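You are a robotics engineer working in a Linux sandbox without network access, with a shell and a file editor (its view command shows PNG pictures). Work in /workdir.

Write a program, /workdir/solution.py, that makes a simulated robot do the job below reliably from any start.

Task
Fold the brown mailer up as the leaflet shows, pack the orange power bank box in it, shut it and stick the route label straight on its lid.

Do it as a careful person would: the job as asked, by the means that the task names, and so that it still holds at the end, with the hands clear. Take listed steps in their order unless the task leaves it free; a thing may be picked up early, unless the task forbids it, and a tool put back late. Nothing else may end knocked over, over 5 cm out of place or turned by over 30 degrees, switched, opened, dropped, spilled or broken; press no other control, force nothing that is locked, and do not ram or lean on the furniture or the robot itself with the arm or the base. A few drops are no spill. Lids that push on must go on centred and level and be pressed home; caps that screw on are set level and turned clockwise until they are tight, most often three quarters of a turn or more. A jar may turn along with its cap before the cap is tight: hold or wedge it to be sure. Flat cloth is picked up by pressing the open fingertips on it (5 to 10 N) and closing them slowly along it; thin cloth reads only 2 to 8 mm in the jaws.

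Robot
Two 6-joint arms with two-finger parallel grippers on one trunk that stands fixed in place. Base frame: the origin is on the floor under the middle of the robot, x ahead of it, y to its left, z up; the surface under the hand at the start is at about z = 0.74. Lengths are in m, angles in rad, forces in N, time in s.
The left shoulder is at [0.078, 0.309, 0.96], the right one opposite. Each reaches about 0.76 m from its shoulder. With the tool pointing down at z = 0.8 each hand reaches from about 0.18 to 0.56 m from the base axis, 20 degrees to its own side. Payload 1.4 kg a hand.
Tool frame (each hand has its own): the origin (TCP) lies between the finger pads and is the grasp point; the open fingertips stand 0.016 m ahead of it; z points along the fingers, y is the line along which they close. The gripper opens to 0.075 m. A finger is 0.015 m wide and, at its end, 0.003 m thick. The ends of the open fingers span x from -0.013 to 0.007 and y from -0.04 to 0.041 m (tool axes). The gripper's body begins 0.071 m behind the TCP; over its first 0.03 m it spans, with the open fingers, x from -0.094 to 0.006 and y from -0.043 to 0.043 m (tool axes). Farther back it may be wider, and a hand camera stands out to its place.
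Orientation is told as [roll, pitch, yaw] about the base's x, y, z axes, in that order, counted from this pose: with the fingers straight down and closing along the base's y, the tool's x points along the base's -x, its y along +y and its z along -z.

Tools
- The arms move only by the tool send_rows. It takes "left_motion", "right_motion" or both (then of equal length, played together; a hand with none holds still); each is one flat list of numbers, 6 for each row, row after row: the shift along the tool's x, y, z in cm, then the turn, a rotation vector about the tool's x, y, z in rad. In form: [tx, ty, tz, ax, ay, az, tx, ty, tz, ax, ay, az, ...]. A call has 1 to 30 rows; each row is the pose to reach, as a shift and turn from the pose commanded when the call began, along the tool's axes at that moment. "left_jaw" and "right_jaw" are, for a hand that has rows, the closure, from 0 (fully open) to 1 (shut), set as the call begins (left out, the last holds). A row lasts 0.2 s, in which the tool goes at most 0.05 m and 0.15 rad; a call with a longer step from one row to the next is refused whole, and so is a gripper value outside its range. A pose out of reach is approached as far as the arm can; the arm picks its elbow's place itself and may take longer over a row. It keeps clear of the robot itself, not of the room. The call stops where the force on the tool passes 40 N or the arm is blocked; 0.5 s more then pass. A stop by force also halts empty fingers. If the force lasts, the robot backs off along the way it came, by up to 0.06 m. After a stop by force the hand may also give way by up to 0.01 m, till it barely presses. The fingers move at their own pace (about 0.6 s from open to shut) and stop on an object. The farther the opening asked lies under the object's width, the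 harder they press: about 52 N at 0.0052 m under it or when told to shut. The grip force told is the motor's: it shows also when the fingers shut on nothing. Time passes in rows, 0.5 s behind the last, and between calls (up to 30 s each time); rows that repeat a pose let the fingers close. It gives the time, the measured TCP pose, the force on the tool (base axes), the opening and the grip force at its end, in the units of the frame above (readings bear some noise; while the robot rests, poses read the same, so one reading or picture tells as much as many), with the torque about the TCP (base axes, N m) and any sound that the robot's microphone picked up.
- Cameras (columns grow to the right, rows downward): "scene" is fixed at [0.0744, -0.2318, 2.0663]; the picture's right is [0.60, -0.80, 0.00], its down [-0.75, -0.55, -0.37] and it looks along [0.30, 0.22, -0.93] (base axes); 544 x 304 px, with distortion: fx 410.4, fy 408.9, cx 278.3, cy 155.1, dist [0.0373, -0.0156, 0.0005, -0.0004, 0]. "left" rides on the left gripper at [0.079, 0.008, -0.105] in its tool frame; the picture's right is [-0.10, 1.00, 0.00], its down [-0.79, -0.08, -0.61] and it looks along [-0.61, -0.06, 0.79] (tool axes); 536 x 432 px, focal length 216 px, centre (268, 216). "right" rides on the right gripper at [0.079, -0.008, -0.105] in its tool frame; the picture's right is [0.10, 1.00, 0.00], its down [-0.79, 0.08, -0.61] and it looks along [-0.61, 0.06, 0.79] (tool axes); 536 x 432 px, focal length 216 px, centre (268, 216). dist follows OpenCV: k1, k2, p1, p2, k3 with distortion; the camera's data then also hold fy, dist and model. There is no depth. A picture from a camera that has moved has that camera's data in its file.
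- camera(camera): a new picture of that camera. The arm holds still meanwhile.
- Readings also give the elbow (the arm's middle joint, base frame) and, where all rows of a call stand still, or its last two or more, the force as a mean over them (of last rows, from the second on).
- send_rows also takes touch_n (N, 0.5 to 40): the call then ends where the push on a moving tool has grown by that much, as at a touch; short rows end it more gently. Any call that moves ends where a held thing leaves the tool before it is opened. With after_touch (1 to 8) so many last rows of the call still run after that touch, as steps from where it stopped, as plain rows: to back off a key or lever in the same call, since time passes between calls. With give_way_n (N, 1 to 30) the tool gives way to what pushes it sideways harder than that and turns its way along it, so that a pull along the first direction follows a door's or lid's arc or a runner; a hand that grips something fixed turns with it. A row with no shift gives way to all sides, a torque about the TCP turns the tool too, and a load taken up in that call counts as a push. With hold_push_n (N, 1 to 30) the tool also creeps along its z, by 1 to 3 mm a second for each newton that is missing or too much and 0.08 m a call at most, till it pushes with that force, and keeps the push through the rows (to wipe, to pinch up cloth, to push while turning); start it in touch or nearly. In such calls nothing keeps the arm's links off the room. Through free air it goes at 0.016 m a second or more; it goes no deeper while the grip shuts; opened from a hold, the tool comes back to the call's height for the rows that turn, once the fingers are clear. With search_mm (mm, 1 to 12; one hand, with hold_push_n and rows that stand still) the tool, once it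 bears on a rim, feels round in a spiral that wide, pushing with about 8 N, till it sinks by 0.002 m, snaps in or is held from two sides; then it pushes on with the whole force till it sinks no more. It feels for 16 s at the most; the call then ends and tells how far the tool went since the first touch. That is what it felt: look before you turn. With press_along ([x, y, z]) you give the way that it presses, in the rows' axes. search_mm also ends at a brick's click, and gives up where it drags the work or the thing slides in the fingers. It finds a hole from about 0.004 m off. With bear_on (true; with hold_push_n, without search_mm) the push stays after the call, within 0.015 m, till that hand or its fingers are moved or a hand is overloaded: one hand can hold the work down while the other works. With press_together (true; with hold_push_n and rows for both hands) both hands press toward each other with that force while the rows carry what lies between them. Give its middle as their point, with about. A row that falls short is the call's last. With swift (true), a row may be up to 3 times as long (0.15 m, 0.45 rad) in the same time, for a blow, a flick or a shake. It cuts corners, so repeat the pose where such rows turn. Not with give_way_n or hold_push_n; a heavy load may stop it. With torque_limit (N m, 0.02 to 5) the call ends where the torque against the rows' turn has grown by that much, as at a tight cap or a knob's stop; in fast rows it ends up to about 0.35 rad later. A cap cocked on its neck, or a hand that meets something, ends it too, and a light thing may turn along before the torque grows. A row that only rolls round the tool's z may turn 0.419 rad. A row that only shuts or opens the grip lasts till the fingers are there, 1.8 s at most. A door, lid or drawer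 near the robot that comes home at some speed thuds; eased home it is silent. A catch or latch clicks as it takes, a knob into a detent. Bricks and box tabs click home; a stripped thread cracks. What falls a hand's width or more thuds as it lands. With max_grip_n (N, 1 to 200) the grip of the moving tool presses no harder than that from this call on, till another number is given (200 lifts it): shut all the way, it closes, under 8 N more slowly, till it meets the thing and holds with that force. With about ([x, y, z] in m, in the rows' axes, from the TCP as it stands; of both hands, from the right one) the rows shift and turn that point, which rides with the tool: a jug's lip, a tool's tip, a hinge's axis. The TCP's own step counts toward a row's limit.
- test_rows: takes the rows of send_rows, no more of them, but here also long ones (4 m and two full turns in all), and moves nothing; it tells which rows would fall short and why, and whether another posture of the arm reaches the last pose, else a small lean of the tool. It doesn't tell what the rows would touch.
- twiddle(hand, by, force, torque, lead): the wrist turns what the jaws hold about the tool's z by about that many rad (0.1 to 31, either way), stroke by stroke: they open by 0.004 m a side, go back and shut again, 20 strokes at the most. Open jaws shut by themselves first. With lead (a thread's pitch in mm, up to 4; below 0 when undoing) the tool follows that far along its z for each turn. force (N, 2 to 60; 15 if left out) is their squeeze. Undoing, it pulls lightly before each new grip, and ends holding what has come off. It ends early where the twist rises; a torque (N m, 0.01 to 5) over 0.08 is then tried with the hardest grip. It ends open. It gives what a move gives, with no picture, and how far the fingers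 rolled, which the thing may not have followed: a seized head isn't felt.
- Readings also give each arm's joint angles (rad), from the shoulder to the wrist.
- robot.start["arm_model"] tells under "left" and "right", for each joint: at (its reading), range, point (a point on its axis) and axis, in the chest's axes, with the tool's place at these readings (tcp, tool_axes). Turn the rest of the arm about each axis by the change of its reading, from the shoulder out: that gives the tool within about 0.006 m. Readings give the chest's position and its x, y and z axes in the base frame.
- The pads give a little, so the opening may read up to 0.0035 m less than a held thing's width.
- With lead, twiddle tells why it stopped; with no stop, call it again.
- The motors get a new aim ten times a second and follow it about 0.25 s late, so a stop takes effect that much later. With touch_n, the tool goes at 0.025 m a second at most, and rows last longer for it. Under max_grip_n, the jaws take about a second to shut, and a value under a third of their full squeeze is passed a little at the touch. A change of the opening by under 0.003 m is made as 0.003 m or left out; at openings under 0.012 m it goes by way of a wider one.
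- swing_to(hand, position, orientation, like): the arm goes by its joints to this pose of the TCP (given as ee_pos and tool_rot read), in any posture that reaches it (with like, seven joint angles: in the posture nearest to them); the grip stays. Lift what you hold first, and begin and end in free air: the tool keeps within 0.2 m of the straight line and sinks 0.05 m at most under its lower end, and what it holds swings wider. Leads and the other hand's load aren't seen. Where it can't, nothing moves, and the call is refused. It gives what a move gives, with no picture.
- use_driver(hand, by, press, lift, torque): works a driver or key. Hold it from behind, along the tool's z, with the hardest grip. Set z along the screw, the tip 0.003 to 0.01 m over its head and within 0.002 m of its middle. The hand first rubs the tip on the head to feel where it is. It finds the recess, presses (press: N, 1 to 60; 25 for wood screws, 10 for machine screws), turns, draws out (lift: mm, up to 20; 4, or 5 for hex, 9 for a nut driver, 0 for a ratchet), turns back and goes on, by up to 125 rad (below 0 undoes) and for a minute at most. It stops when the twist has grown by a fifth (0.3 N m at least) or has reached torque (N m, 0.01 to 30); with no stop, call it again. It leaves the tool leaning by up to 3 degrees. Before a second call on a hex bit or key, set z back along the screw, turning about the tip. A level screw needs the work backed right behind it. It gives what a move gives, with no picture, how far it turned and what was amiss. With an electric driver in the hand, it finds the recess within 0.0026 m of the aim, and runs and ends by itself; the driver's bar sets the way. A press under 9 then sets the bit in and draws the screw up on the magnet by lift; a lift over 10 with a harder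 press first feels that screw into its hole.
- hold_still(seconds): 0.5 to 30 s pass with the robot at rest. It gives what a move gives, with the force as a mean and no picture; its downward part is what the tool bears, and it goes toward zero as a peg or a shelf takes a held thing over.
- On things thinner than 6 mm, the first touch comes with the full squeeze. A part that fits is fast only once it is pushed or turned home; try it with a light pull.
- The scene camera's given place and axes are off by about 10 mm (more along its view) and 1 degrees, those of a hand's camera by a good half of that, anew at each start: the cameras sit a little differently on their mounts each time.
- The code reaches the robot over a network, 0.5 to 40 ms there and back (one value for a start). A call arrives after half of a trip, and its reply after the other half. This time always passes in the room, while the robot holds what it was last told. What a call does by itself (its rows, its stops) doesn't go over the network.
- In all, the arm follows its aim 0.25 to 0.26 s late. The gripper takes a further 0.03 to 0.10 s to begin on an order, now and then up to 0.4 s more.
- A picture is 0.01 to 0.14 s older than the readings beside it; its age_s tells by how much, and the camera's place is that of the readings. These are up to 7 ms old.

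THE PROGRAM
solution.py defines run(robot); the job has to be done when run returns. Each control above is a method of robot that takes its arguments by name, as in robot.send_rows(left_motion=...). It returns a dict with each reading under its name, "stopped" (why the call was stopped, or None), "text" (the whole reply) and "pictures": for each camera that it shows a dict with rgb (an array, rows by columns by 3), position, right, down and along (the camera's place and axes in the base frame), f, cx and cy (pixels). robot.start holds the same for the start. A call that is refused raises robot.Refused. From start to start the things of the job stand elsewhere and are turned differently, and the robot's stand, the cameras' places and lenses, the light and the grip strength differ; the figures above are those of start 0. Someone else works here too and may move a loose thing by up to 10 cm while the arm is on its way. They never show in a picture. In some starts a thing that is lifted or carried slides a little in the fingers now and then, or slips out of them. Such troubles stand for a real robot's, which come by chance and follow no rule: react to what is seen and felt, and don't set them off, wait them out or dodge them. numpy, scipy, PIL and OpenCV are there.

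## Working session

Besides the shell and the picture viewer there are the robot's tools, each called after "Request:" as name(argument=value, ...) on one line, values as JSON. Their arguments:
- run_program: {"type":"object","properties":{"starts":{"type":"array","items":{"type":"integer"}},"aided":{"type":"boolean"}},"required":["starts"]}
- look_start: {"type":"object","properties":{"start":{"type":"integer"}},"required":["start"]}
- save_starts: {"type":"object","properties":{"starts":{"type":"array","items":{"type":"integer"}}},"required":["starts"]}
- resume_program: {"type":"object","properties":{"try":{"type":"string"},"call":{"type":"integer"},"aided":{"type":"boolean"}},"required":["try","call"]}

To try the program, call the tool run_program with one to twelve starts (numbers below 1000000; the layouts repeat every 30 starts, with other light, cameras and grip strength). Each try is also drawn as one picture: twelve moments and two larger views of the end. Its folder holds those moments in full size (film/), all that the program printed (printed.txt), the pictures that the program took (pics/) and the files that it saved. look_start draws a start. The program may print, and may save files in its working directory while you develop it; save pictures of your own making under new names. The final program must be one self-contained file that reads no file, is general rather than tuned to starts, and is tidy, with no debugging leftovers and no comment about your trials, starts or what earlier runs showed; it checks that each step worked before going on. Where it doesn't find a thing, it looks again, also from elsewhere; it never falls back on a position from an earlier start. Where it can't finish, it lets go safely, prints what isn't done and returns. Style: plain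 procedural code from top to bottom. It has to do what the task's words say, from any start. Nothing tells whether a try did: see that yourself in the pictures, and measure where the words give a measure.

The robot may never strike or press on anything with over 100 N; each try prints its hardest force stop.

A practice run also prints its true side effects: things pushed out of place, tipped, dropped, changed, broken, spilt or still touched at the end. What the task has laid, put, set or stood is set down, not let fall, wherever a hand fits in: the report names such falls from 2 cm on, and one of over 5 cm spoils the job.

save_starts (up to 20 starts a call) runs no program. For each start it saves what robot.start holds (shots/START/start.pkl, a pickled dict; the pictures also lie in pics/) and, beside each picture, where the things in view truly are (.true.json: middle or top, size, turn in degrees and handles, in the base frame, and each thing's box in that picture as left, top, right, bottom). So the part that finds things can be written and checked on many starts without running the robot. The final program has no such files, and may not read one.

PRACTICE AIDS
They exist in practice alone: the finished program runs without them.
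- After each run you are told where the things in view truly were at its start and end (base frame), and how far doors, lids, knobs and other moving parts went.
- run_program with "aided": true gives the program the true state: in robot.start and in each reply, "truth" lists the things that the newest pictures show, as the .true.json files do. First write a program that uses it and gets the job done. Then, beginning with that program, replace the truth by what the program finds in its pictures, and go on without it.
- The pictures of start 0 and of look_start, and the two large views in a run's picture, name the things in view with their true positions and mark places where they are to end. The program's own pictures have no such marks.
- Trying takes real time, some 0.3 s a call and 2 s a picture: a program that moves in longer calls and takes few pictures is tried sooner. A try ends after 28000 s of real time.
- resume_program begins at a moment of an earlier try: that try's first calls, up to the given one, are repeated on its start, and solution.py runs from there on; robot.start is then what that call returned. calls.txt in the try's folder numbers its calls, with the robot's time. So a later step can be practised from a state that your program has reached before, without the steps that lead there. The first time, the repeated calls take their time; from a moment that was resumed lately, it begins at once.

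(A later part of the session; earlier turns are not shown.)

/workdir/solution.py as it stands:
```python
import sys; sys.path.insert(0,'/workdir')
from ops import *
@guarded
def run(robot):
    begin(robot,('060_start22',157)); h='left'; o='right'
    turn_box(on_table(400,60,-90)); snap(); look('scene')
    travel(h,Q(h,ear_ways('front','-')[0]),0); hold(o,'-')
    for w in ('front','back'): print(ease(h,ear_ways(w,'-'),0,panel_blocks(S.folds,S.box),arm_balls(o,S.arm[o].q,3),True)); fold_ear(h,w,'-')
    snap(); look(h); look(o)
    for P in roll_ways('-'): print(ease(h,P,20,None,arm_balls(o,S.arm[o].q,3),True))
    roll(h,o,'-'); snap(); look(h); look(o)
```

Request:
resume_program(try="060_start22", call=157, aided=true)

```text
start 22: the program ran to its end; ended at 442 s after 64 calls; force stops 0; side effects: post box front is still touched; post box left inner is still touched; picture: runs/061_start22/film.png
truly, at the start (base frame, m): brown mailer middle [0.358, -0.009, 0.741], turned -56.0 degrees; orange power bank box middle [0.404, 0.321, 0.755], turned 10.0 degrees; brown mailer inside top [0.361, -0.006, 0.743], turned -56.0 degrees; route label middle [0.483, -0.341, 0.815], turned -88.0 degrees; brown mailer left wall top middle [0.274, 0.117, 0.741], turned to -0.0 degrees (shut 90.0, open 0.0); brown mailer left outer wall middle [0.293, 0.09, 0.741], turned to -0.0 degrees (shut 90.0, open 0.0); brown mailer left back ear middle [0.365, 0.125, 0.741], turned to 0.0 degrees (shut 90.0, open 0.0); brown mailer left inner wall middle [0.257, 0.144, 0.741], turned to -0.0 degrees (shut 90.0, open 0.0); brown mailer left front ear middle [0.232, 0.037, 0.741], turned to -0.0 degrees (shut 90.0, open 0.0); brown mailer left lid wing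 middle [0.437, 0.162, 0.741], turned to 0.0 degrees (shut 90.0, open 0.0); brown mailer back wall middle [0.426, 0.036, 0.741], turned to -0.0 degrees (shut 90.0, open 0.0); brown mailer front wall middle [0.291, -0.053, 0.741], turned to 0.0 degrees (shut 90.0, open 0.0); brown mailer lid middle [0.492, 0.08, 0.741], turned to -0.0 degrees (shut 90.0, open 0.0); brown mailer tuck flap middle [0.555, 0.122, 0.741], turned to -0.0 degrees (shut 90.0, open 0.0); brown mailer right back ear middle [0.484, -0.054, 0.741], turned to 0.0 degrees (shut 90.0, open 0.0); brown mailer right outer wall middle [0.423, -0.107, 0.741], turned to -0.0 degrees (shut 90.0, open 0.0)
truly, at the end (base frame, m): brown mailer middle [0.392, 0.053, 0.742], turned -90.0 degrees; orange power bank box middle [0.369, 0.584, 0.755], turned 16.0 degrees; brown mailer inside top [0.396, 0.053, 0.743], turned -90.0 degrees; route label middle [0.483, -0.341, 0.815], turned -88.0 degrees; brown mailer left inner wall middle [0.392, 0.141, 0.804], turned to 74.5 degrees (shut 90.0, open 0.0); brown mailer left wall top middle [0.392, 0.169, 0.797], turned to 35.5 degrees (shut 90.0, open 0.0); brown mailer left front ear middle [0.361, 0.14, 0.771], turned to 85.2 degrees (shut 90.0, open 0.0); brown mailer right front ear middle [0.338, -0.054, 0.769], turned to -1.2 degrees (shut 90.0, open 0.0); brown mailer front wall middle [0.339, 0.053, 0.771], turned to 86.3 degrees (shut 90.0, open 0.0); brown mailer left outer wall middle [0.392, 0.156, 0.768], turned to 61.2 degrees (shut 90.0, open 0.0); brown mailer left back ear middle [0.435, 0.142, 0.776], turned to 79.0 degrees (shut 90.0, open 0.0); brown mailer right outer wall middle [0.392, -0.065, 0.742], turned to 0.4 degrees (shut 90.0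, open 0.0); brown mailer right wall top middle [0.392, -0.098, 0.742], turned to 0.0 degrees (shut 90.0, open 0.0); brown mailer right back ear middle [0.456, -0.054, 0.767], turned to -1.4 degrees (shut 90.0, open 0.0); brown mailer back wall middle [0.456, 0.053, 0.768], turned to 65.4 degrees (shut 90.0, open 0.0); brown mailer left lid wing middle [0.492, 0.152, 0.839], turned to 0.6 degrees (shut 90.0, open 0.0)
truly, parts that move: brown mailer left wall top turns from 90 (shut) to 0 (open) degrees: -0 at the start, -0 to 67.9 on the way, 35.5 at the end; brown mailer left outer wall turns from 90 (shut) to 0 (open) degrees: -0 at the start, -0 to 90.6 on the way, 61.2 at the end; brown mailer left back ear turns from 90 (shut) to 0 (open) degrees: 0 at the start, -6.5 to 140.8 on the way, 79 at the end; brown mailer left inner wall turns from 90 (shut) to 0 (open) degrees: -0 at the start, -0 to 123.4 on the way, 74.5 at the end; brown mailer left front ear turns from 90 (shut) to 0 (open) degrees: -0 at the start, -1.3 to 154.6 on the way, 85.2 at the end; brown mailer left lid wing turns from 90 (shut) to 0 (open) degrees: 0 at the start, 0 to 0.6 on the way, 0.6 at the end; brown mailer back wall turns from 90 (shut) to 0 (open) degrees: -0 at the start, -0 to 137.9 on the way, 65.4 at the end; brown mailer front wall turns from 90 (shut) to 0 (open) degrees: 0 at the start, 0 to 92.3 on the way, 86.3 at the end
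   chose {'h': 'left', 'v': -28, 'side': -1, 'lean': 30} 23
166 seized gap 2.5 [-29 -62  28] fr=66 ba=79 li=-3 | box [2 1 0] -1 
167 carried [-33 -72  29] fr=69 ba=78 li=-3 | box [-3 -9  0] 1 
169 off  fr=69 ba=78 li=-3 | box [-2 -9  0] 1 
== snap 169  t=351
179 seized gap 2.9 [ 48 -63  34] fr=69 ba=78 li=-3? | box [-1  1  0] 1 
[ 42.  82.  33. 158.   9.  50.]
187 over [-63 -26  28] fr=86 ba=77 li=-3? fe-=142 | box [0 4 0] 0 
189 off  fr=86 ba=77 li=-3? fe-=78 | box [0 4 0] 0 
[ 44. 149.  30.  62.   6.  77.]
196 over [-60  35  33] fr=86 ba=65 li=-4 fe-=78 be-=138 | box [ 0 -1  0] 0 
198 off  fr=86 ba=65 li=-4? fe-=78 be-=79 | box [ 0 -1  0] 0 
== snap 198  t=412
[ 51. 119.  17. 102. 239.]
[ 57. 120.  15.  98. 210.]
[ 57.  93.  35.  99. 114.]
[ 47.  60.  70. 169.   9.]
[ 74.  60.  63. 202.  16.]
[ 70.  62.  53. 202.  24.]
[ 69.  65.  51. 202.  28.]
206 lifted  fr=58 ba=65 li=-4? fe-=78 be-=79 | box [ 6 -9 16] 1 10
208 down [-192   -3    1] fr=86 ba=65 li=-4? fe-=78 be-=79 ou-=5 to-=3 in-=3 | box [ 8 -3  0] 0 
209 up [-123   -9   86] fr=86 ba=65 li=-4? fe-=85 be-=79 ou-=60 to-=7 in-=6 | box [ 9 -3  0] 0 
210 open [-103  -10   57] fr=86 ba=65 li=-4? fe-=88 be-=86 ou-=82 to-=4 in-=3 | box [ 9 -3  0] -1 
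211 r1 [-63   1  65] fr=86 ba=65 li=-4? fe-=93 be-=94 ou-=91 to-=59 in-=18 | box [ 9 -2  0] -1 
212 r2 [-59   4  45] fr=86 ba=65 li=-4? fe-=90 be-=95 ou-=90 to-=68 in-=57 | box [ 9 -2  0] -1 
== snap 212  t=432
213 r3 [-66   4  33] fr=86 ba=65 li=-4? fe-=90 be-=92 ou-=90 to-=62 in-=89 | box [ 9 -2  0] -1 
214 r4 17.6 14N [-72   4  31] fr=86 ba=65 li=-4? fe-=89 be-=89 ou-=89 to-=59 in-=107 | box [ 9 -2  0] -1 
217 r5 9.5 27N [-76   4  31] fr=86 ba=65 li=-4? fe-=90 be-=90 ou-=90 to-=53 in-=123 | box [ 9 -2  0] -1 
219 off  fr=86 ba=65 li=-4? fe-=85 be-=79 ou-=62 to-=35 in-=74 | box [ 9 -2  0] -1 
== snap 219  t=442
```

```bash
cd /workdir; ls; wc -l src/*.py ops.py harness.py dry.py solution.py
```

```text
__pycache__
an1.py
an10.py
an11.py
an12.py
an2.py
an3.py
an4.py
an5.py
an6.py
an7.py
an8.py
an9.py
build.py
core.py
dev0.py
dev1.py
dev2.py
dry.py
half.npy
harness.py
kin.py
ops.py
pics
runs
sheet.py
shots
solution.py
src
start0
t1.py
t2.py
t3.py
t4.py
t5.py
t6.py
t7.py
tmp
  167 src/a_geometry.py
  142 src/b_arm.py
  229 src/c_motion.py
  203 src/d_vision.py
  134 src/e_calibrate.py
  140 ops.py
   61 harness.py
   47 dry.py
   11 solution.py
 1134 total
```

```bash
cd /workdir; cat src/a_geometry.py src/b_arm.py src/c_motion.py
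```

```text
"""Fold the mailer, pack the power bank in it, shut it and stick the label on its lid.

Lengths are in mm and forces in N. Joint angles are in rad, all other angles in degrees.
"""
import itertools
import re
from types import SimpleNamespace

import cv2
import numpy as np
from scipy.ndimage import map_coordinates
from scipy.optimize import least_squares
from scipy.sparse.csgraph import dijkstra
from scipy.spatial.transform import Rotation

HANDS = ('left', 'right')
OTHER = {'left': 'right', 'right': 'left'}
TABLE = 740.0
X, Y, Z = np.eye(3)

# What the program knows about the robot and the room; run() fills it in.
S = SimpleNamespace()


class Failed(Exception):
    """A step did not work."""


# ---------------------------------------------------------------- geometry

def cos(degrees):
    return np.cos(np.radians(degrees))


def sin(degrees):
    return np.sin(np.radians(degrees))


def unit(v):
    return np.asarray(v, float) / np.linalg.norm(v, axis=-1, keepdims=True)


def wrap(degrees, period=360):
    return (degrees + period / 2) % period - period / 2


def from_rotvec(v):
    return Rotation.from_rotvec(v).as_matrix()


def to_rotvec(R):
    return Rotation.from_matrix(R).as_rotvec()


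def spin(axis, radians):
    """Rotation matrices about a unit axis, for one angle or many."""
    K = np.array([[0, -axis[2], axis[1]], [axis[2], 0, -axis[0]], [-axis[1], axis[0], 0]])
    a = np.asarray(radians, float)[..., None, None]
    return np.eye(3) + np.sin(a) * K + (1 - np.cos(a)) * (K @ K)


def turn(axis, degrees):
    return spin(axis, np.radians(degrees))


def pose(p, R=np.eye(3)):
    p = np.asarray(p, float)
    T = np.zeros(np.broadcast_shapes(p.shape[:-1], R.shape[:-2]) + (4, 4))
    T[..., :3, :3], T[..., :3, 3], T[..., 3, 3] = R, p, 1
    return T


def on_table(x, y, yaw):
    return pose([x, y, TABLE], turn(Z, yaw))


def yaw_of(T):
    return np.degrees(np.arctan2(T[1, 0], T[0, 0]))


def inverse(T):
    return np.linalg.inv(T)


def apply(T, points):
    return np.asarray(points, float) @ np.swapaxes(T[..., :3, :3], -1, -2) + (
        T[..., None, :3, 3] if np.ndim(points) > 1 else T[..., :3, 3])


def nudged(T, twist):
    """T shifted and turned about its own origin, along the base axes."""
    return pose(T[:3, 3] + twist[:3], from_rotvec(twist[3:]) @ T[:3, :3])


def difference(A, B):
    """The twist that nudges B into A."""
    return np.r_[A[:3, 3] - B[:3, 3], to_rotvec(A[:3, :3] @ B[:3, :3].T)]


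def pointing(fingers, camera_side):
    """Tool axes from the way the fingers point and the side that the camera is on."""
    z = unit(fingers)
    y = unit(np.cross(z, camera_side))
    return np.array([np.cross(y, z), y, z]).T


# ---------------------------------------------------------------- the mailer's shape
# Mailer frame: origin under the middle of its base, x to its right, y toward the lid.
# A name ending in + or - is the panel on the +x or -x side.

CARD = 3.0


def both_sides(half):
    return half + [(-x, y) for x, y in reversed(half) if x]


def list_panels():
    """Each panel: its parent, a point on its crease, the way it points when flat, its outline."""
    panels = {
        'base': (None, (0, 0), (0, 1), both_sides([(88.2, -51.5), (88.2, 51.5)])),
        'front': ('base', (0, -51.5), (0, -1),
                  both_sides([(0, -100.5), (7.5, -103.5), (11, -111.2), (85, -111.2), (85, -51.5)])),
        'back': ('base', (0, 51.5), (0, 1), both_sides([(85, 51.5), (85, 110.5)])),
        'lid': ('back', (0, 110.5), (0, 1), both_sides([(76.8, 110.5), (76.8, 210.2)])),
        'tuck': ('lid', (0, 210.2), (0, 1),
                 both_sides([(72.3, 210.2), (72.3, 243), (69.5, 253), (61.5, 261), (50, 264.3)])),
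    }
    ear = [(85, 54.8), (128, 54.8), (132.3, 59), (132.3, 93.5), (107.5, 108), (85, 108.8)]
    for mark, s in (('+', 1), ('-', -1)):
        for name, parent, crease, outline in (
                ('front ear', 'front', (85, -81.8), [(x, -y) for x, y in reversed(ear)]),
                ('back ear', 'back', (85, 81.8), ear),
                ('outer', 'base', (88.2, 0), [(88.2, -53.3), (147.2, -53.3), (147.2, 53.3), (88.2, 53.3)]),
                ('top', 'outer' + mark, (147.2, 0), [(147.2, -49.3), (154, -49.3), (154, 49.3), (147.2, 49.3)]),
                ('inner', 'top' + mark, (154, 0), [(154, -49), (210.8, -46.3), (210.8, -10), (213.8, -8),
                                                   (213.8, 8), (210.8, 10), (210.8, 46.3), (154, 49)]),
                ('wing', 'lid', (76.8, 171), [(76.8, 112.5), (85, 114.5), (94.5, 118.8), (103, 124.8), (112, 134),
                                              (120, 145), (126.7, 156), (126.7, 186.5), (76.8, 204.2)])):
            panels[name + mark] = (parent, (s * crease[0], crease[1]), (s, 0), [(s * x, y) for x, y in outline[::s]])
    return panels


PANELS = list_panels()
NAMES = list(PANELS)
CREASE = {name: np.array([*panel[1], CARD / 2]) for name, panel in PANELS.items()}
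OUTWARD = {name: np.array([*panel[2], 0.0]) for name, panel in PANELS.items()}


def panel_poses(folds, frame=np.eye(4)):
    """For each panel the transform from the flat blank to where it is, given the creases' angles."""
    poses = {'base': frame}
    for name in NAMES[1:]:
        R = turn(np.cross(OUTWARD[name], Z), folds[name])
        poses[name] = poses[PANELS[name][0]] @ pose(CREASE[name] - R @ CREASE[name], R)
    return poses


def panel_blocks(folds, frame):
    """The mailer as thin blocks, each a pose and half sizes."""
    blocks = []
    for name, T in panel_poses(folds, frame).items():
        low, high = np.min(PANELS[name][3], 0), np.max(PANELS[name][3], 0)
        blocks.append((T @ pose([*(low + high) / 2, CARD / 2]), np.array([*(high - low) / 2, CARD / 2])))
    return blocks


# ---------------------------------------------------------------- the arms

SIDE = {'left': -1, 'right': 1}
FOOT = {hand: pose([60, -300 * SIDE[hand], 960]) for hand in HANDS}
JOINTS = [0, 1, 3, 4, 5, 6]
LOW = np.array([-2.58, -1.53, 0.04, -1.53, 0.04, -2.05])
HIGH = np.array([3.01, 2.05, 2.85, 1.53, 3.10, 2.05])
LINKS = np.array([(20, 0, 0), (0, 0, 264), (-60, 0, 245), (0, 0, 74), (0, 0, 0), (44, 0, 166.3)])
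STIFFNESS = np.array([80, 80, 80, 10, 10, 10]) * 1e3       # of the motors, N mm / rad
SAG = np.array([0, 1.3, 1.3, 10, 8, 10]) * 1e-6            # of the gears behind them, rad / (N mm)
BACKLASH = np.array([2, 1.5, 0.7, 1.3, 2.8, 1.7]) * 1e-3
FRICTION = np.array([9, 24, 18, 21, 20, 17]) * 1e-3        # how far a moving joint trails its aim
DOWN = np.diag([-1.0, 1.0, -1.0])
TIP = np.array([0, 0, 16.0])
OPEN = 75.0


def chain(hand, q):
    """The tool's pose, the joints' axes and a point on each, for one posture or many."""
    s, foot = SIDE[hand], S.arm[hand].foot
    q = np.asarray(q, float) - [0, 0, 0, 0, np.pi / 2, 0]
    R, p = foot[:3, :3], np.broadcast_to(foot[:3, 3], q.shape[:-1] + (3,))
    axes, points = [], []
    for j, axis in enumerate((s * Z, Y, Y, Y, s * X, s * Z)):
        R = R @ spin(axis, q[..., j])
        axes.append(R @ axis)
        points.append(p)
        p = p + R @ LINKS[j]
    return pose(p, R), np.stack(axes, -2), np.stack(points, -2)


def forward(hand, q):
    return chain(hand, q)[0]


def posture(hand, T):
    """Joint angles for tool poses; NaN where the arm is too short."""
    s, T = SIDE[hand], inverse(S.arm[hand].foot) @ T
    wrist = T[..., :3, 3] - T[..., :3, :3] @ LINKS[5]
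    yaw = np.arctan2(wrist[..., 1], wrist[..., 0])
    R = spin(Z, -yaw) @ T[..., :3, :3]
    pitch = np.arctan2(R[..., 0, 2], R[..., 2, 2]) % (2 * np.pi)
    out = np.hypot(wrist[..., 0], wrist[..., 1]) - LINKS[0, 0] - LINKS[3, 2] * np.sin(pitch)
    up = wrist[..., 2] - LINKS[3, 2] * np.cos(pitch)
    upper, fore = np.linalg.norm(LINKS[1:3], axis=1)
    with np.errstate(invalid='ignore'):
        bend = np.arccos((out ** 2 + up ** 2 - upper ** 2 - fore ** 2) / (2 * upper * fore))
    shoulder = np.arctan2(out, up) - np.arctan2(fore * np.sin(bend), upper + fore * np.cos(bend))
    elbow = bend + np.arctan2(-LINKS[2, 0], LINKS[2, 2])
    return np.stack([s * yaw, shoulder, elbow, pitch - shoulder - elbow,
                     np.pi / 2 - s * np.arcsin(np.clip(R[..., 1, 2], -1, 1)),
                     s * np.arctan2(R[..., 1, 0], R[..., 1, 1])], -1)


def told_pose(hand, q):
    """The pose that the robot reports, or must be told, for motor angles."""
    return FOOT[hand] @ inverse(S.arm[hand].foot) @ forward(hand, q)


def motor_angles(hand, told):
    return posture(hand, S.arm[hand].foot @ inverse(FOOT[hand]) @ told)


def joint_margin(q):
    """How far postures keep from the joints' ends, in rad; below 0 if out of reach."""
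    return np.nan_to_num(np.minimum(q - LOW, HIGH - q), nan=-1).min(-1)


def load_torques(axes, points, place, force):
    return (axes * np.cross(place[..., None, :] - points, np.asarray(force, float)[..., None, :])).sum(-1)


def weight_torques(hand, q):
    T, axes, points = chain(hand, q)
    total = 0
    for weight, last_joint, place in ((11.8, 1, (points[..., 1, :] + points[..., 2, :]) / 2),
                                      (9.8, 2, (points[..., 2, :] + points[..., 3, :]) / 2),
                                      (4.9, 4, points[..., 4, :]), (7.8, 5, apply(T, [-35, 0, -100]))):
        total = total + load_torques(axes, points, place, -weight * Z) * (np.arange(6) <= last_joint)
    return total


def misreading(hand, q):
    """True joint angles less the motors' readings."""
    return S.arm[hand].zero + S.arm[hand].sag * weight_torques(hand, q)


def tool_pose(hand):
    """Where the tool truly is."""
    arm = S.arm[hand]
    lag = arm.aim + arm.lead - arm.read
    strain = np.sign(lag) * BACKLASH + SAG * STIFFNESS * (lag - np.clip(lag, -arm.friction, arm.friction))
    return forward(hand, arm.read + misreading(hand, arm.read) - strain)


# ---------------------------------------------------------------- keeping clear

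FINGER_BALLS = np.array([(0, 2, 11, 5.5), (-2, 3, -4, 8), (-14, 3, -6, 7), (-3, 5, -24, 11), (-26, 5, -24, 11),
                         (-4, 10, -45, 13), (-30, 10, -45, 13), (-56, 10, -48, 12), (-85, 10, -57, 12)], float)
PALM_BALLS = np.array([(x, y, -80, 19) for x in (-12, -46, -80) for y in (-25, 0, 25)] + [
    (-44, 0, -112, 34), (-44, 0, -145, 34), (-44, 0, -172, 38), (79, 0, -105, 18), (45, 0, -118, 13),
    (15, 0, -115, 13)], float)

TRUNK = [(pose([0, 0, 600]), np.array([168, 480, 262])), (pose([-50, 0, 1000]), np.array([110, 130, 400])),
         (pose([60, 300, 900]), np.array([66, 66, 110])), (pose([60, -300, 900]), np.array([66, 66, 110]))]


def arm_balls(hand, q, gap):
    """Centres and radii of balls that cover fingers, palm, camera and arm. The two fingertips come first."""
    T, axes, points = chain(hand, q)
    fingers = [(x, s * (y + gap / 2), z, r) for x, y, z, r in FINGER_BALLS for s in (1, -1)]
    balls = np.vstack([fingers, PALM_BALLS])
    elbow, wrist = points[..., 2:3, :], points[..., 3:4, :]
    forearm = elbow + (wrist - elbow) * np.linspace(0, 1, 6)[:, None]
    motor = points[..., 4:5, :] + SIDE[hand] * axes[..., 4:5, :] * np.array([[-70], [39]])
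    return np.concatenate([apply(T, balls[:, :3]), motor, forearm], -2), np.r_[balls[:, 3], 40, 29, [38] * 6]


def gap_to_blocks(balls, blocks):
    """For each posture, the least distance from the balls to any of the blocks."""
    centres, radii = balls
    least = np.full(centres.shape[:-2], 1e3)
    for T, half in blocks:
        beyond = np.abs((centres - T[:3, 3]) @ T[:3, :3]) - half
        distance = np.linalg.norm(np.maximum(beyond, 0), axis=-1) + np.minimum(beyond.max(-1), 0)
        least = np.minimum(least, (distance - radii).min(-1))
    return least


def gap_to_balls(balls, others):
    distance = np.linalg.norm(balls[0][..., :, None, :] - others[0][..., None, :, :], axis=-1)
    return (distance - balls[1][:, None] - others[1]).min((-1, -2))


def gap_to_table(balls):
    return (balls[0][..., 2] - balls[1]).min(-1) - TABLE


def gap_to_trunk(balls):
    return gap_to_blocks(balls, TRUNK)


# ---------------------------------------------------------------- moving

def way(p, R, tip=TIP, push=(0, 0, 0)):
    """A waypoint: the tool's point `tip` lies at p, its axes are R, and it bears on things with `push`."""
    return SimpleNamespace(p=np.array(p, float), R=R, tip=np.array(tip, float), push=np.array(push, float))


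def placed(frame, ways):
    """Waypoints given in a frame, in the base frame."""
    R = frame[:3, :3]
    return [way(apply(frame, w.p), R @ w.R, w.tip, R @ w.push) for w in ways]


def pose_of(w):
    return pose(w.p - w.R @ w.tip, w.R)


def take_readings(reply):
    for hand in HANDS:
        arm = S.arm[hand]
        R = Rotation.from_euler('xyz', reply[hand + '_tool_rot']).as_matrix() @ DOWN
        arm.read = motor_angles(hand, pose(np.array(reply[hand + '_ee_pos']) * 1e3, R))
        if not np.abs(arm.read - np.array(reply[hand + '_joint angles'])[JOINTS]).max() < 0.004:
            arm.read = np.array(reply[hand + '_joint angles'])[JOINTS]
        arm.gap, arm.squeeze = reply[hand + '_finger_gap'] * 1e3, reply[hand + '_finger_force']
    S.text = reply['text']


def restart_from_readings(hand, command=None):
    """Plan on from where the arm is; `command` is the pose that it was last told, if not that same one."""
    arm = S.arm[hand]
    arm.command = told_pose(hand, arm.read) if command is None else command
    arm.aim, arm.lead = arm.read, np.nan_to_num(motor_angles(hand, arm.command) - arm.read)
    arm.q, arm.push = arm.read + misreading(hand, arm.read), np.zeros(3)


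def send(aims, jaws=None, **options):
    """Run the motors through lists of aims, leading each joint by the lag that its friction causes."""
    poses, sources = {hand: [S.arm[hand].command] for hand in aims}, []
    for k in range(len(next(iter(aims.values())))):
        steps = {}
        for hand in aims:
            arm, change = S.arm[hand], aims[hand][k] - S.arm[hand].aim
            arm.lead = np.where(np.abs(change) > 3e-4, np.sign(change) * (arm.friction + BACKLASH), arm.lead)
            arm.aim = aims[hand][k]
            steps[hand] = difference(told_pose(hand, np.clip(arm.aim + arm.lead, LOW, HIGH)), poses[hand][-1])
        rows = 1 + int(max(max(np.linalg.norm(d[:3]) / 48, np.linalg.norm(d[3:]) / 0.145) for d in steps.values()))
        sources += [k] * rows
        for hand, step in steps.items():
            poses[hand] += [nudged(poses[hand][-1], step * (i + 1) / rows) for i in range(rows)]
    for first in range(0, len(sources), 30):
        call = dict(options)
        for hand in aims:
            batch = inverse(S.arm[hand].command) @ np.array(poses[hand][1:][first:first + 30])
            S.arm[hand].command = poses[hand][1:][first:first + 30][-1]
            call[hand + '_motion'] = np.c_[batch[:, :3, 3] / 10, to_rotvec(batch[:, :3, :3])].ravel().tolist()
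            if hand in (jaws or {}):
                call[hand + '_jaw'] = float(1 - jaws[hand] / OPEN)
        reply = S.robot.send_rows(**call)
        take_readings(reply)
        if reply['stopped'] or 'out of reach' in reply['text']:
            halted = [hand for hand in HANDS if hand in aims or f'({hand} hand)' in (reply['stopped'] or '')]
            for hand in halted:
                S.arm[hand].command, S.arm[hand].lost = told_pose(hand, S.arm[hand].read), True
            cut = re.search(r'row (\d+).*held thing left', reply['stopped'] or '')
            if cut and not S.carrying:
                return send({hand: aims[hand][sources[first + int(cut[1]) - 1]:] for hand in aims}, jaws, **options)
            for hand in halted:
                restart_from_readings(hand)
            raise Failed(reply['stopped'] or 'the arm fell short of a pose')


def motor_aims(hand, q, tip=TIP, push=(0, 0, 0)):
    """What the motors must read for the arm to take postures and push there."""
    T, axes, points = chain(hand, q)
    return q - misreading(hand, q) + load_torques(axes, points, apply(T, tip), push) * (1 / STIFFNESS + SAG)


def move(ways, speed=100, jaws=None, extra=0, **options):
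    """Move one or both hands in straight lines through lists of waypoints; speed is in mm a second."""
    aims = {hand: [] for hand in ways}
    state = {hand: (S.arm[hand].q, S.arm[hand].push) for hand in ways}
    for i in range(max(map(len, ways.values()))):
        legs, rows = {}, 1
        for hand in ways:
            w, (q, push) = ways[hand][min(i, len(ways[hand]) - 1)], state[hand]
            begin = forward(hand, q) @ pose(w.tip)
            step = difference(pose(w.p, w.R), begin)
            legs[hand] = (w, begin, step, push)
            rows = max(rows, np.linalg.norm(step[:3]) / (0.2 * speed), np.linalg.norm(step[3:]) / 0.08,
                       np.linalg.norm(w.push - push) / 4)
        shares = np.linspace(0, 1, int(np.ceil(rows - 1e-3)) + 1)[1:]
        for hand, (w, begin, step, push) in legs.items():
            q = posture(hand, np.array([nudged(begin, step * t) for t in shares]) @ pose(-w.tip))
            if joint_margin(q).min() < -0.03:
                raise Failed(f'the {hand} hand cannot reach {np.round(w.p)}')
            aims[hand] += list(motor_aims(hand, q, w.tip, push + (w.push - push) * shares[:, None]) + extra)
            state[hand] = (q[-1], w.push)
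    for hand in ways:
        S.arm[hand].q, S.arm[hand].push = state[hand]
    send(aims, jaws, **options)


def drive(hand, ways, most=20, speed=60):
    """Go through waypoints against a springy load, making up after each for what the arm lacks, by `most` mm at most."""
    arm, extra = S.arm[hand], np.zeros(6)
    for w in ways:
        move({hand: [w]}, speed, extra=extra)
        extra = extra + 0.8 * (arm.q - posture(hand, tool_pose(hand)))
        extra *= min(1, most / max(np.linalg.norm(apply(forward(hand, arm.q + extra), w.tip) - w.p), 1))


def set_jaws(hand, gap, force=None):
    options = {} if force is None else {'max_grip_n': force}
    send({hand: [S.arm[hand].aim]}, {hand: gap}, **options)


def wait(seconds):
    take_readings(S.robot.hold_still(seconds=seconds))


def settle(hand, tolerance=1.0):
    """In free air, take out what the arm still lacks to its aim."""
    arm = S.arm[hand]
    for _ in range(3):
        lacking = arm.aim - arm.read
        if np.linalg.norm(apply(forward(hand, arm.aim), TIP) - apply(forward(hand, arm.read), TIP)) < tolerance:
            return
        onward = lacking * arm.lead > 0
        back = np.where(np.abs(lacking) > 0.003, lacking - (arm.lead + lacking), arm.lead)
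        arm.lead = np.where(onward, arm.lead + lacking, back)
        send({hand: [arm.aim]})


def clearance(hand, q, gap, blocks, other=None):
    """How far postures keep from the table, the trunk, the other arm and the blocks."""
    balls = arm_balls(hand, q, gap)
    other = other or arm_balls(OTHER[hand], S.arm[OTHER[hand]].q, S.arm[OTHER[hand]].gap)
    return np.minimum.reduce([gap_to_table(balls), gap_to_trunk(balls) - 10, gap_to_balls(balls, other),
                              gap_to_blocks(balls, blocks)])


def joint_path(hand, corners, per_row=1):
    """Postures along straight lines in joint space, so many to a row."""
    path = []
    for a, b in zip(corners, corners[1:]):
        probe = forward(hand, np.linspace(a, b, 9))
        length = np.linalg.norm(np.diff(probe[:, :3, 3], axis=0), axis=1).sum()
        rows = int(max(length / 38, np.linalg.norm(b - a) / 0.13)) + 1
        path += list(np.linspace(a, b, rows * per_row + 1)[1:])


def stopovers(hand, begin, goal, count):
    """Random postures above and behind those on the direct way between two."""
    random = np.random.default_rng(0)
    T = forward(hand, begin + (goal - begin) * np.clip(random.uniform(-1, 2, (count, 1)), 0, 1))
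    fingers, spread = T[:, :3, 2], random.uniform(0.1, 1, (count, 1))
    shift = spread * (Z * random.uniform(0, 300, (count, 1)) + random.normal(0, 50, (count, 3)))
    tilt = spread * (np.cross(Z, fingers) * random.random((count, 1)) + random.normal(0, 0.25, (count, 3)))
    q = posture(hand, pose(T[:, :3, 3] + shift - fingers * random.uniform(0, 90, (count, 1)), from_rotvec(tilt) @ T[:, :3, :3]))
    return q[joint_margin(q) > 0.05]


def free_path(hand, goal, gap, blocks):
    """A short path in joint space that keeps 25 mm clear, or near its two ends as far as they do."""
    ends = np.array([S.arm[hand].q, goal])
    room, places = clearance(hand, ends, gap, blocks), forward(hand, ends)[:, :3, 3]

    def is_free(q, gain):
        away = np.linalg.norm(forward(hand, q)[:, None, :3, 3] - places, axis=-1)
        return clearance(hand, q, gap, blocks) >= np.minimum(25, (room - 2 + gain * away).min(1))

    for count, gain in ((100, 0.1), (200, 0.03), (400, 0)):
        nodes = stopovers(hand, *ends, count)
        nodes = np.vstack([ends, nodes[is_free(nodes, 2 * gain)]])
        cost = np.linalg.norm(nodes[:, None] - nodes, axis=-1) ** 1.2 + 0.4
        checked = set()
        for _ in range(400):
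            lengths, toward = dijkstra(cost, indices=1, return_predecessors=True)
            if lengths[0] > 100:
                break
            route = [0]
            while route[-1] != 1:
                route.append(toward[route[-1]])
            for leg in set(zip(route, route[1:])) - checked:
                if is_free(joint_path(hand, nodes[list(leg)], 3), gain).all():
                    checked.add(leg)
                else:
                    cost[leg] = cost[leg[::-1]] = 1e3
            if checked >= set(zip(route, route[1:])):
                return joint_path(hand, nodes[route])
    raise Failed(f'the {hand} hand has no free way')


def travel(hand, goal, gap=None):
    """Bring a hand through free air to a posture, and its jaws to an opening."""
    arm = S.arm[hand]
    if joint_margin(goal) < -0.03:
        raise Failed(f'the {hand} hand cannot reach its goal')
    path = free_path(hand, goal, max(arm.gap, gap or 0), obstacles() + panel_blocks(S.folds, S.box))
    arm.q, arm.push = goal, np.zeros(3)
    send({hand: list(motor_aims(hand, np.vstack([path, goal])))}, None if gap is None else {hand: gap})
    if arm.lost:
        command_anew(hand)


def command_anew(hand):
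    """After a call that was cut short, make sure of the commanded pose again by naming one."""
    T = told_pose(hand, S.arm[hand].aim)
    take_readings(S.robot.swing_to(hand=hand, position=(T[:3, 3] / 1e3).tolist(), orientation=Rotation.from_matrix(
        T[:3, :3] @ DOWN).as_euler('xyz').tolist(), like=np.insert(S.arm[hand].aim, 2, 0).tolist()))
    restart_from_readings(hand, T)
    S.arm[hand].lost = False


def parking(hand):
    return posture(hand, pose([230, -470 * SIDE[hand], 990], pointing(-Z, [-1, SIDE[hand] * 0.6, 0])))


def park(hand, gap=None):
    if np.abs(S.arm[hand].q - parking(hand)).max() > 0.15:
        travel(hand, parking(hand), gap)


def obstacles():
    return [block for block in (S.feeder, S.bank, S.leaflet) if block is not None]
```

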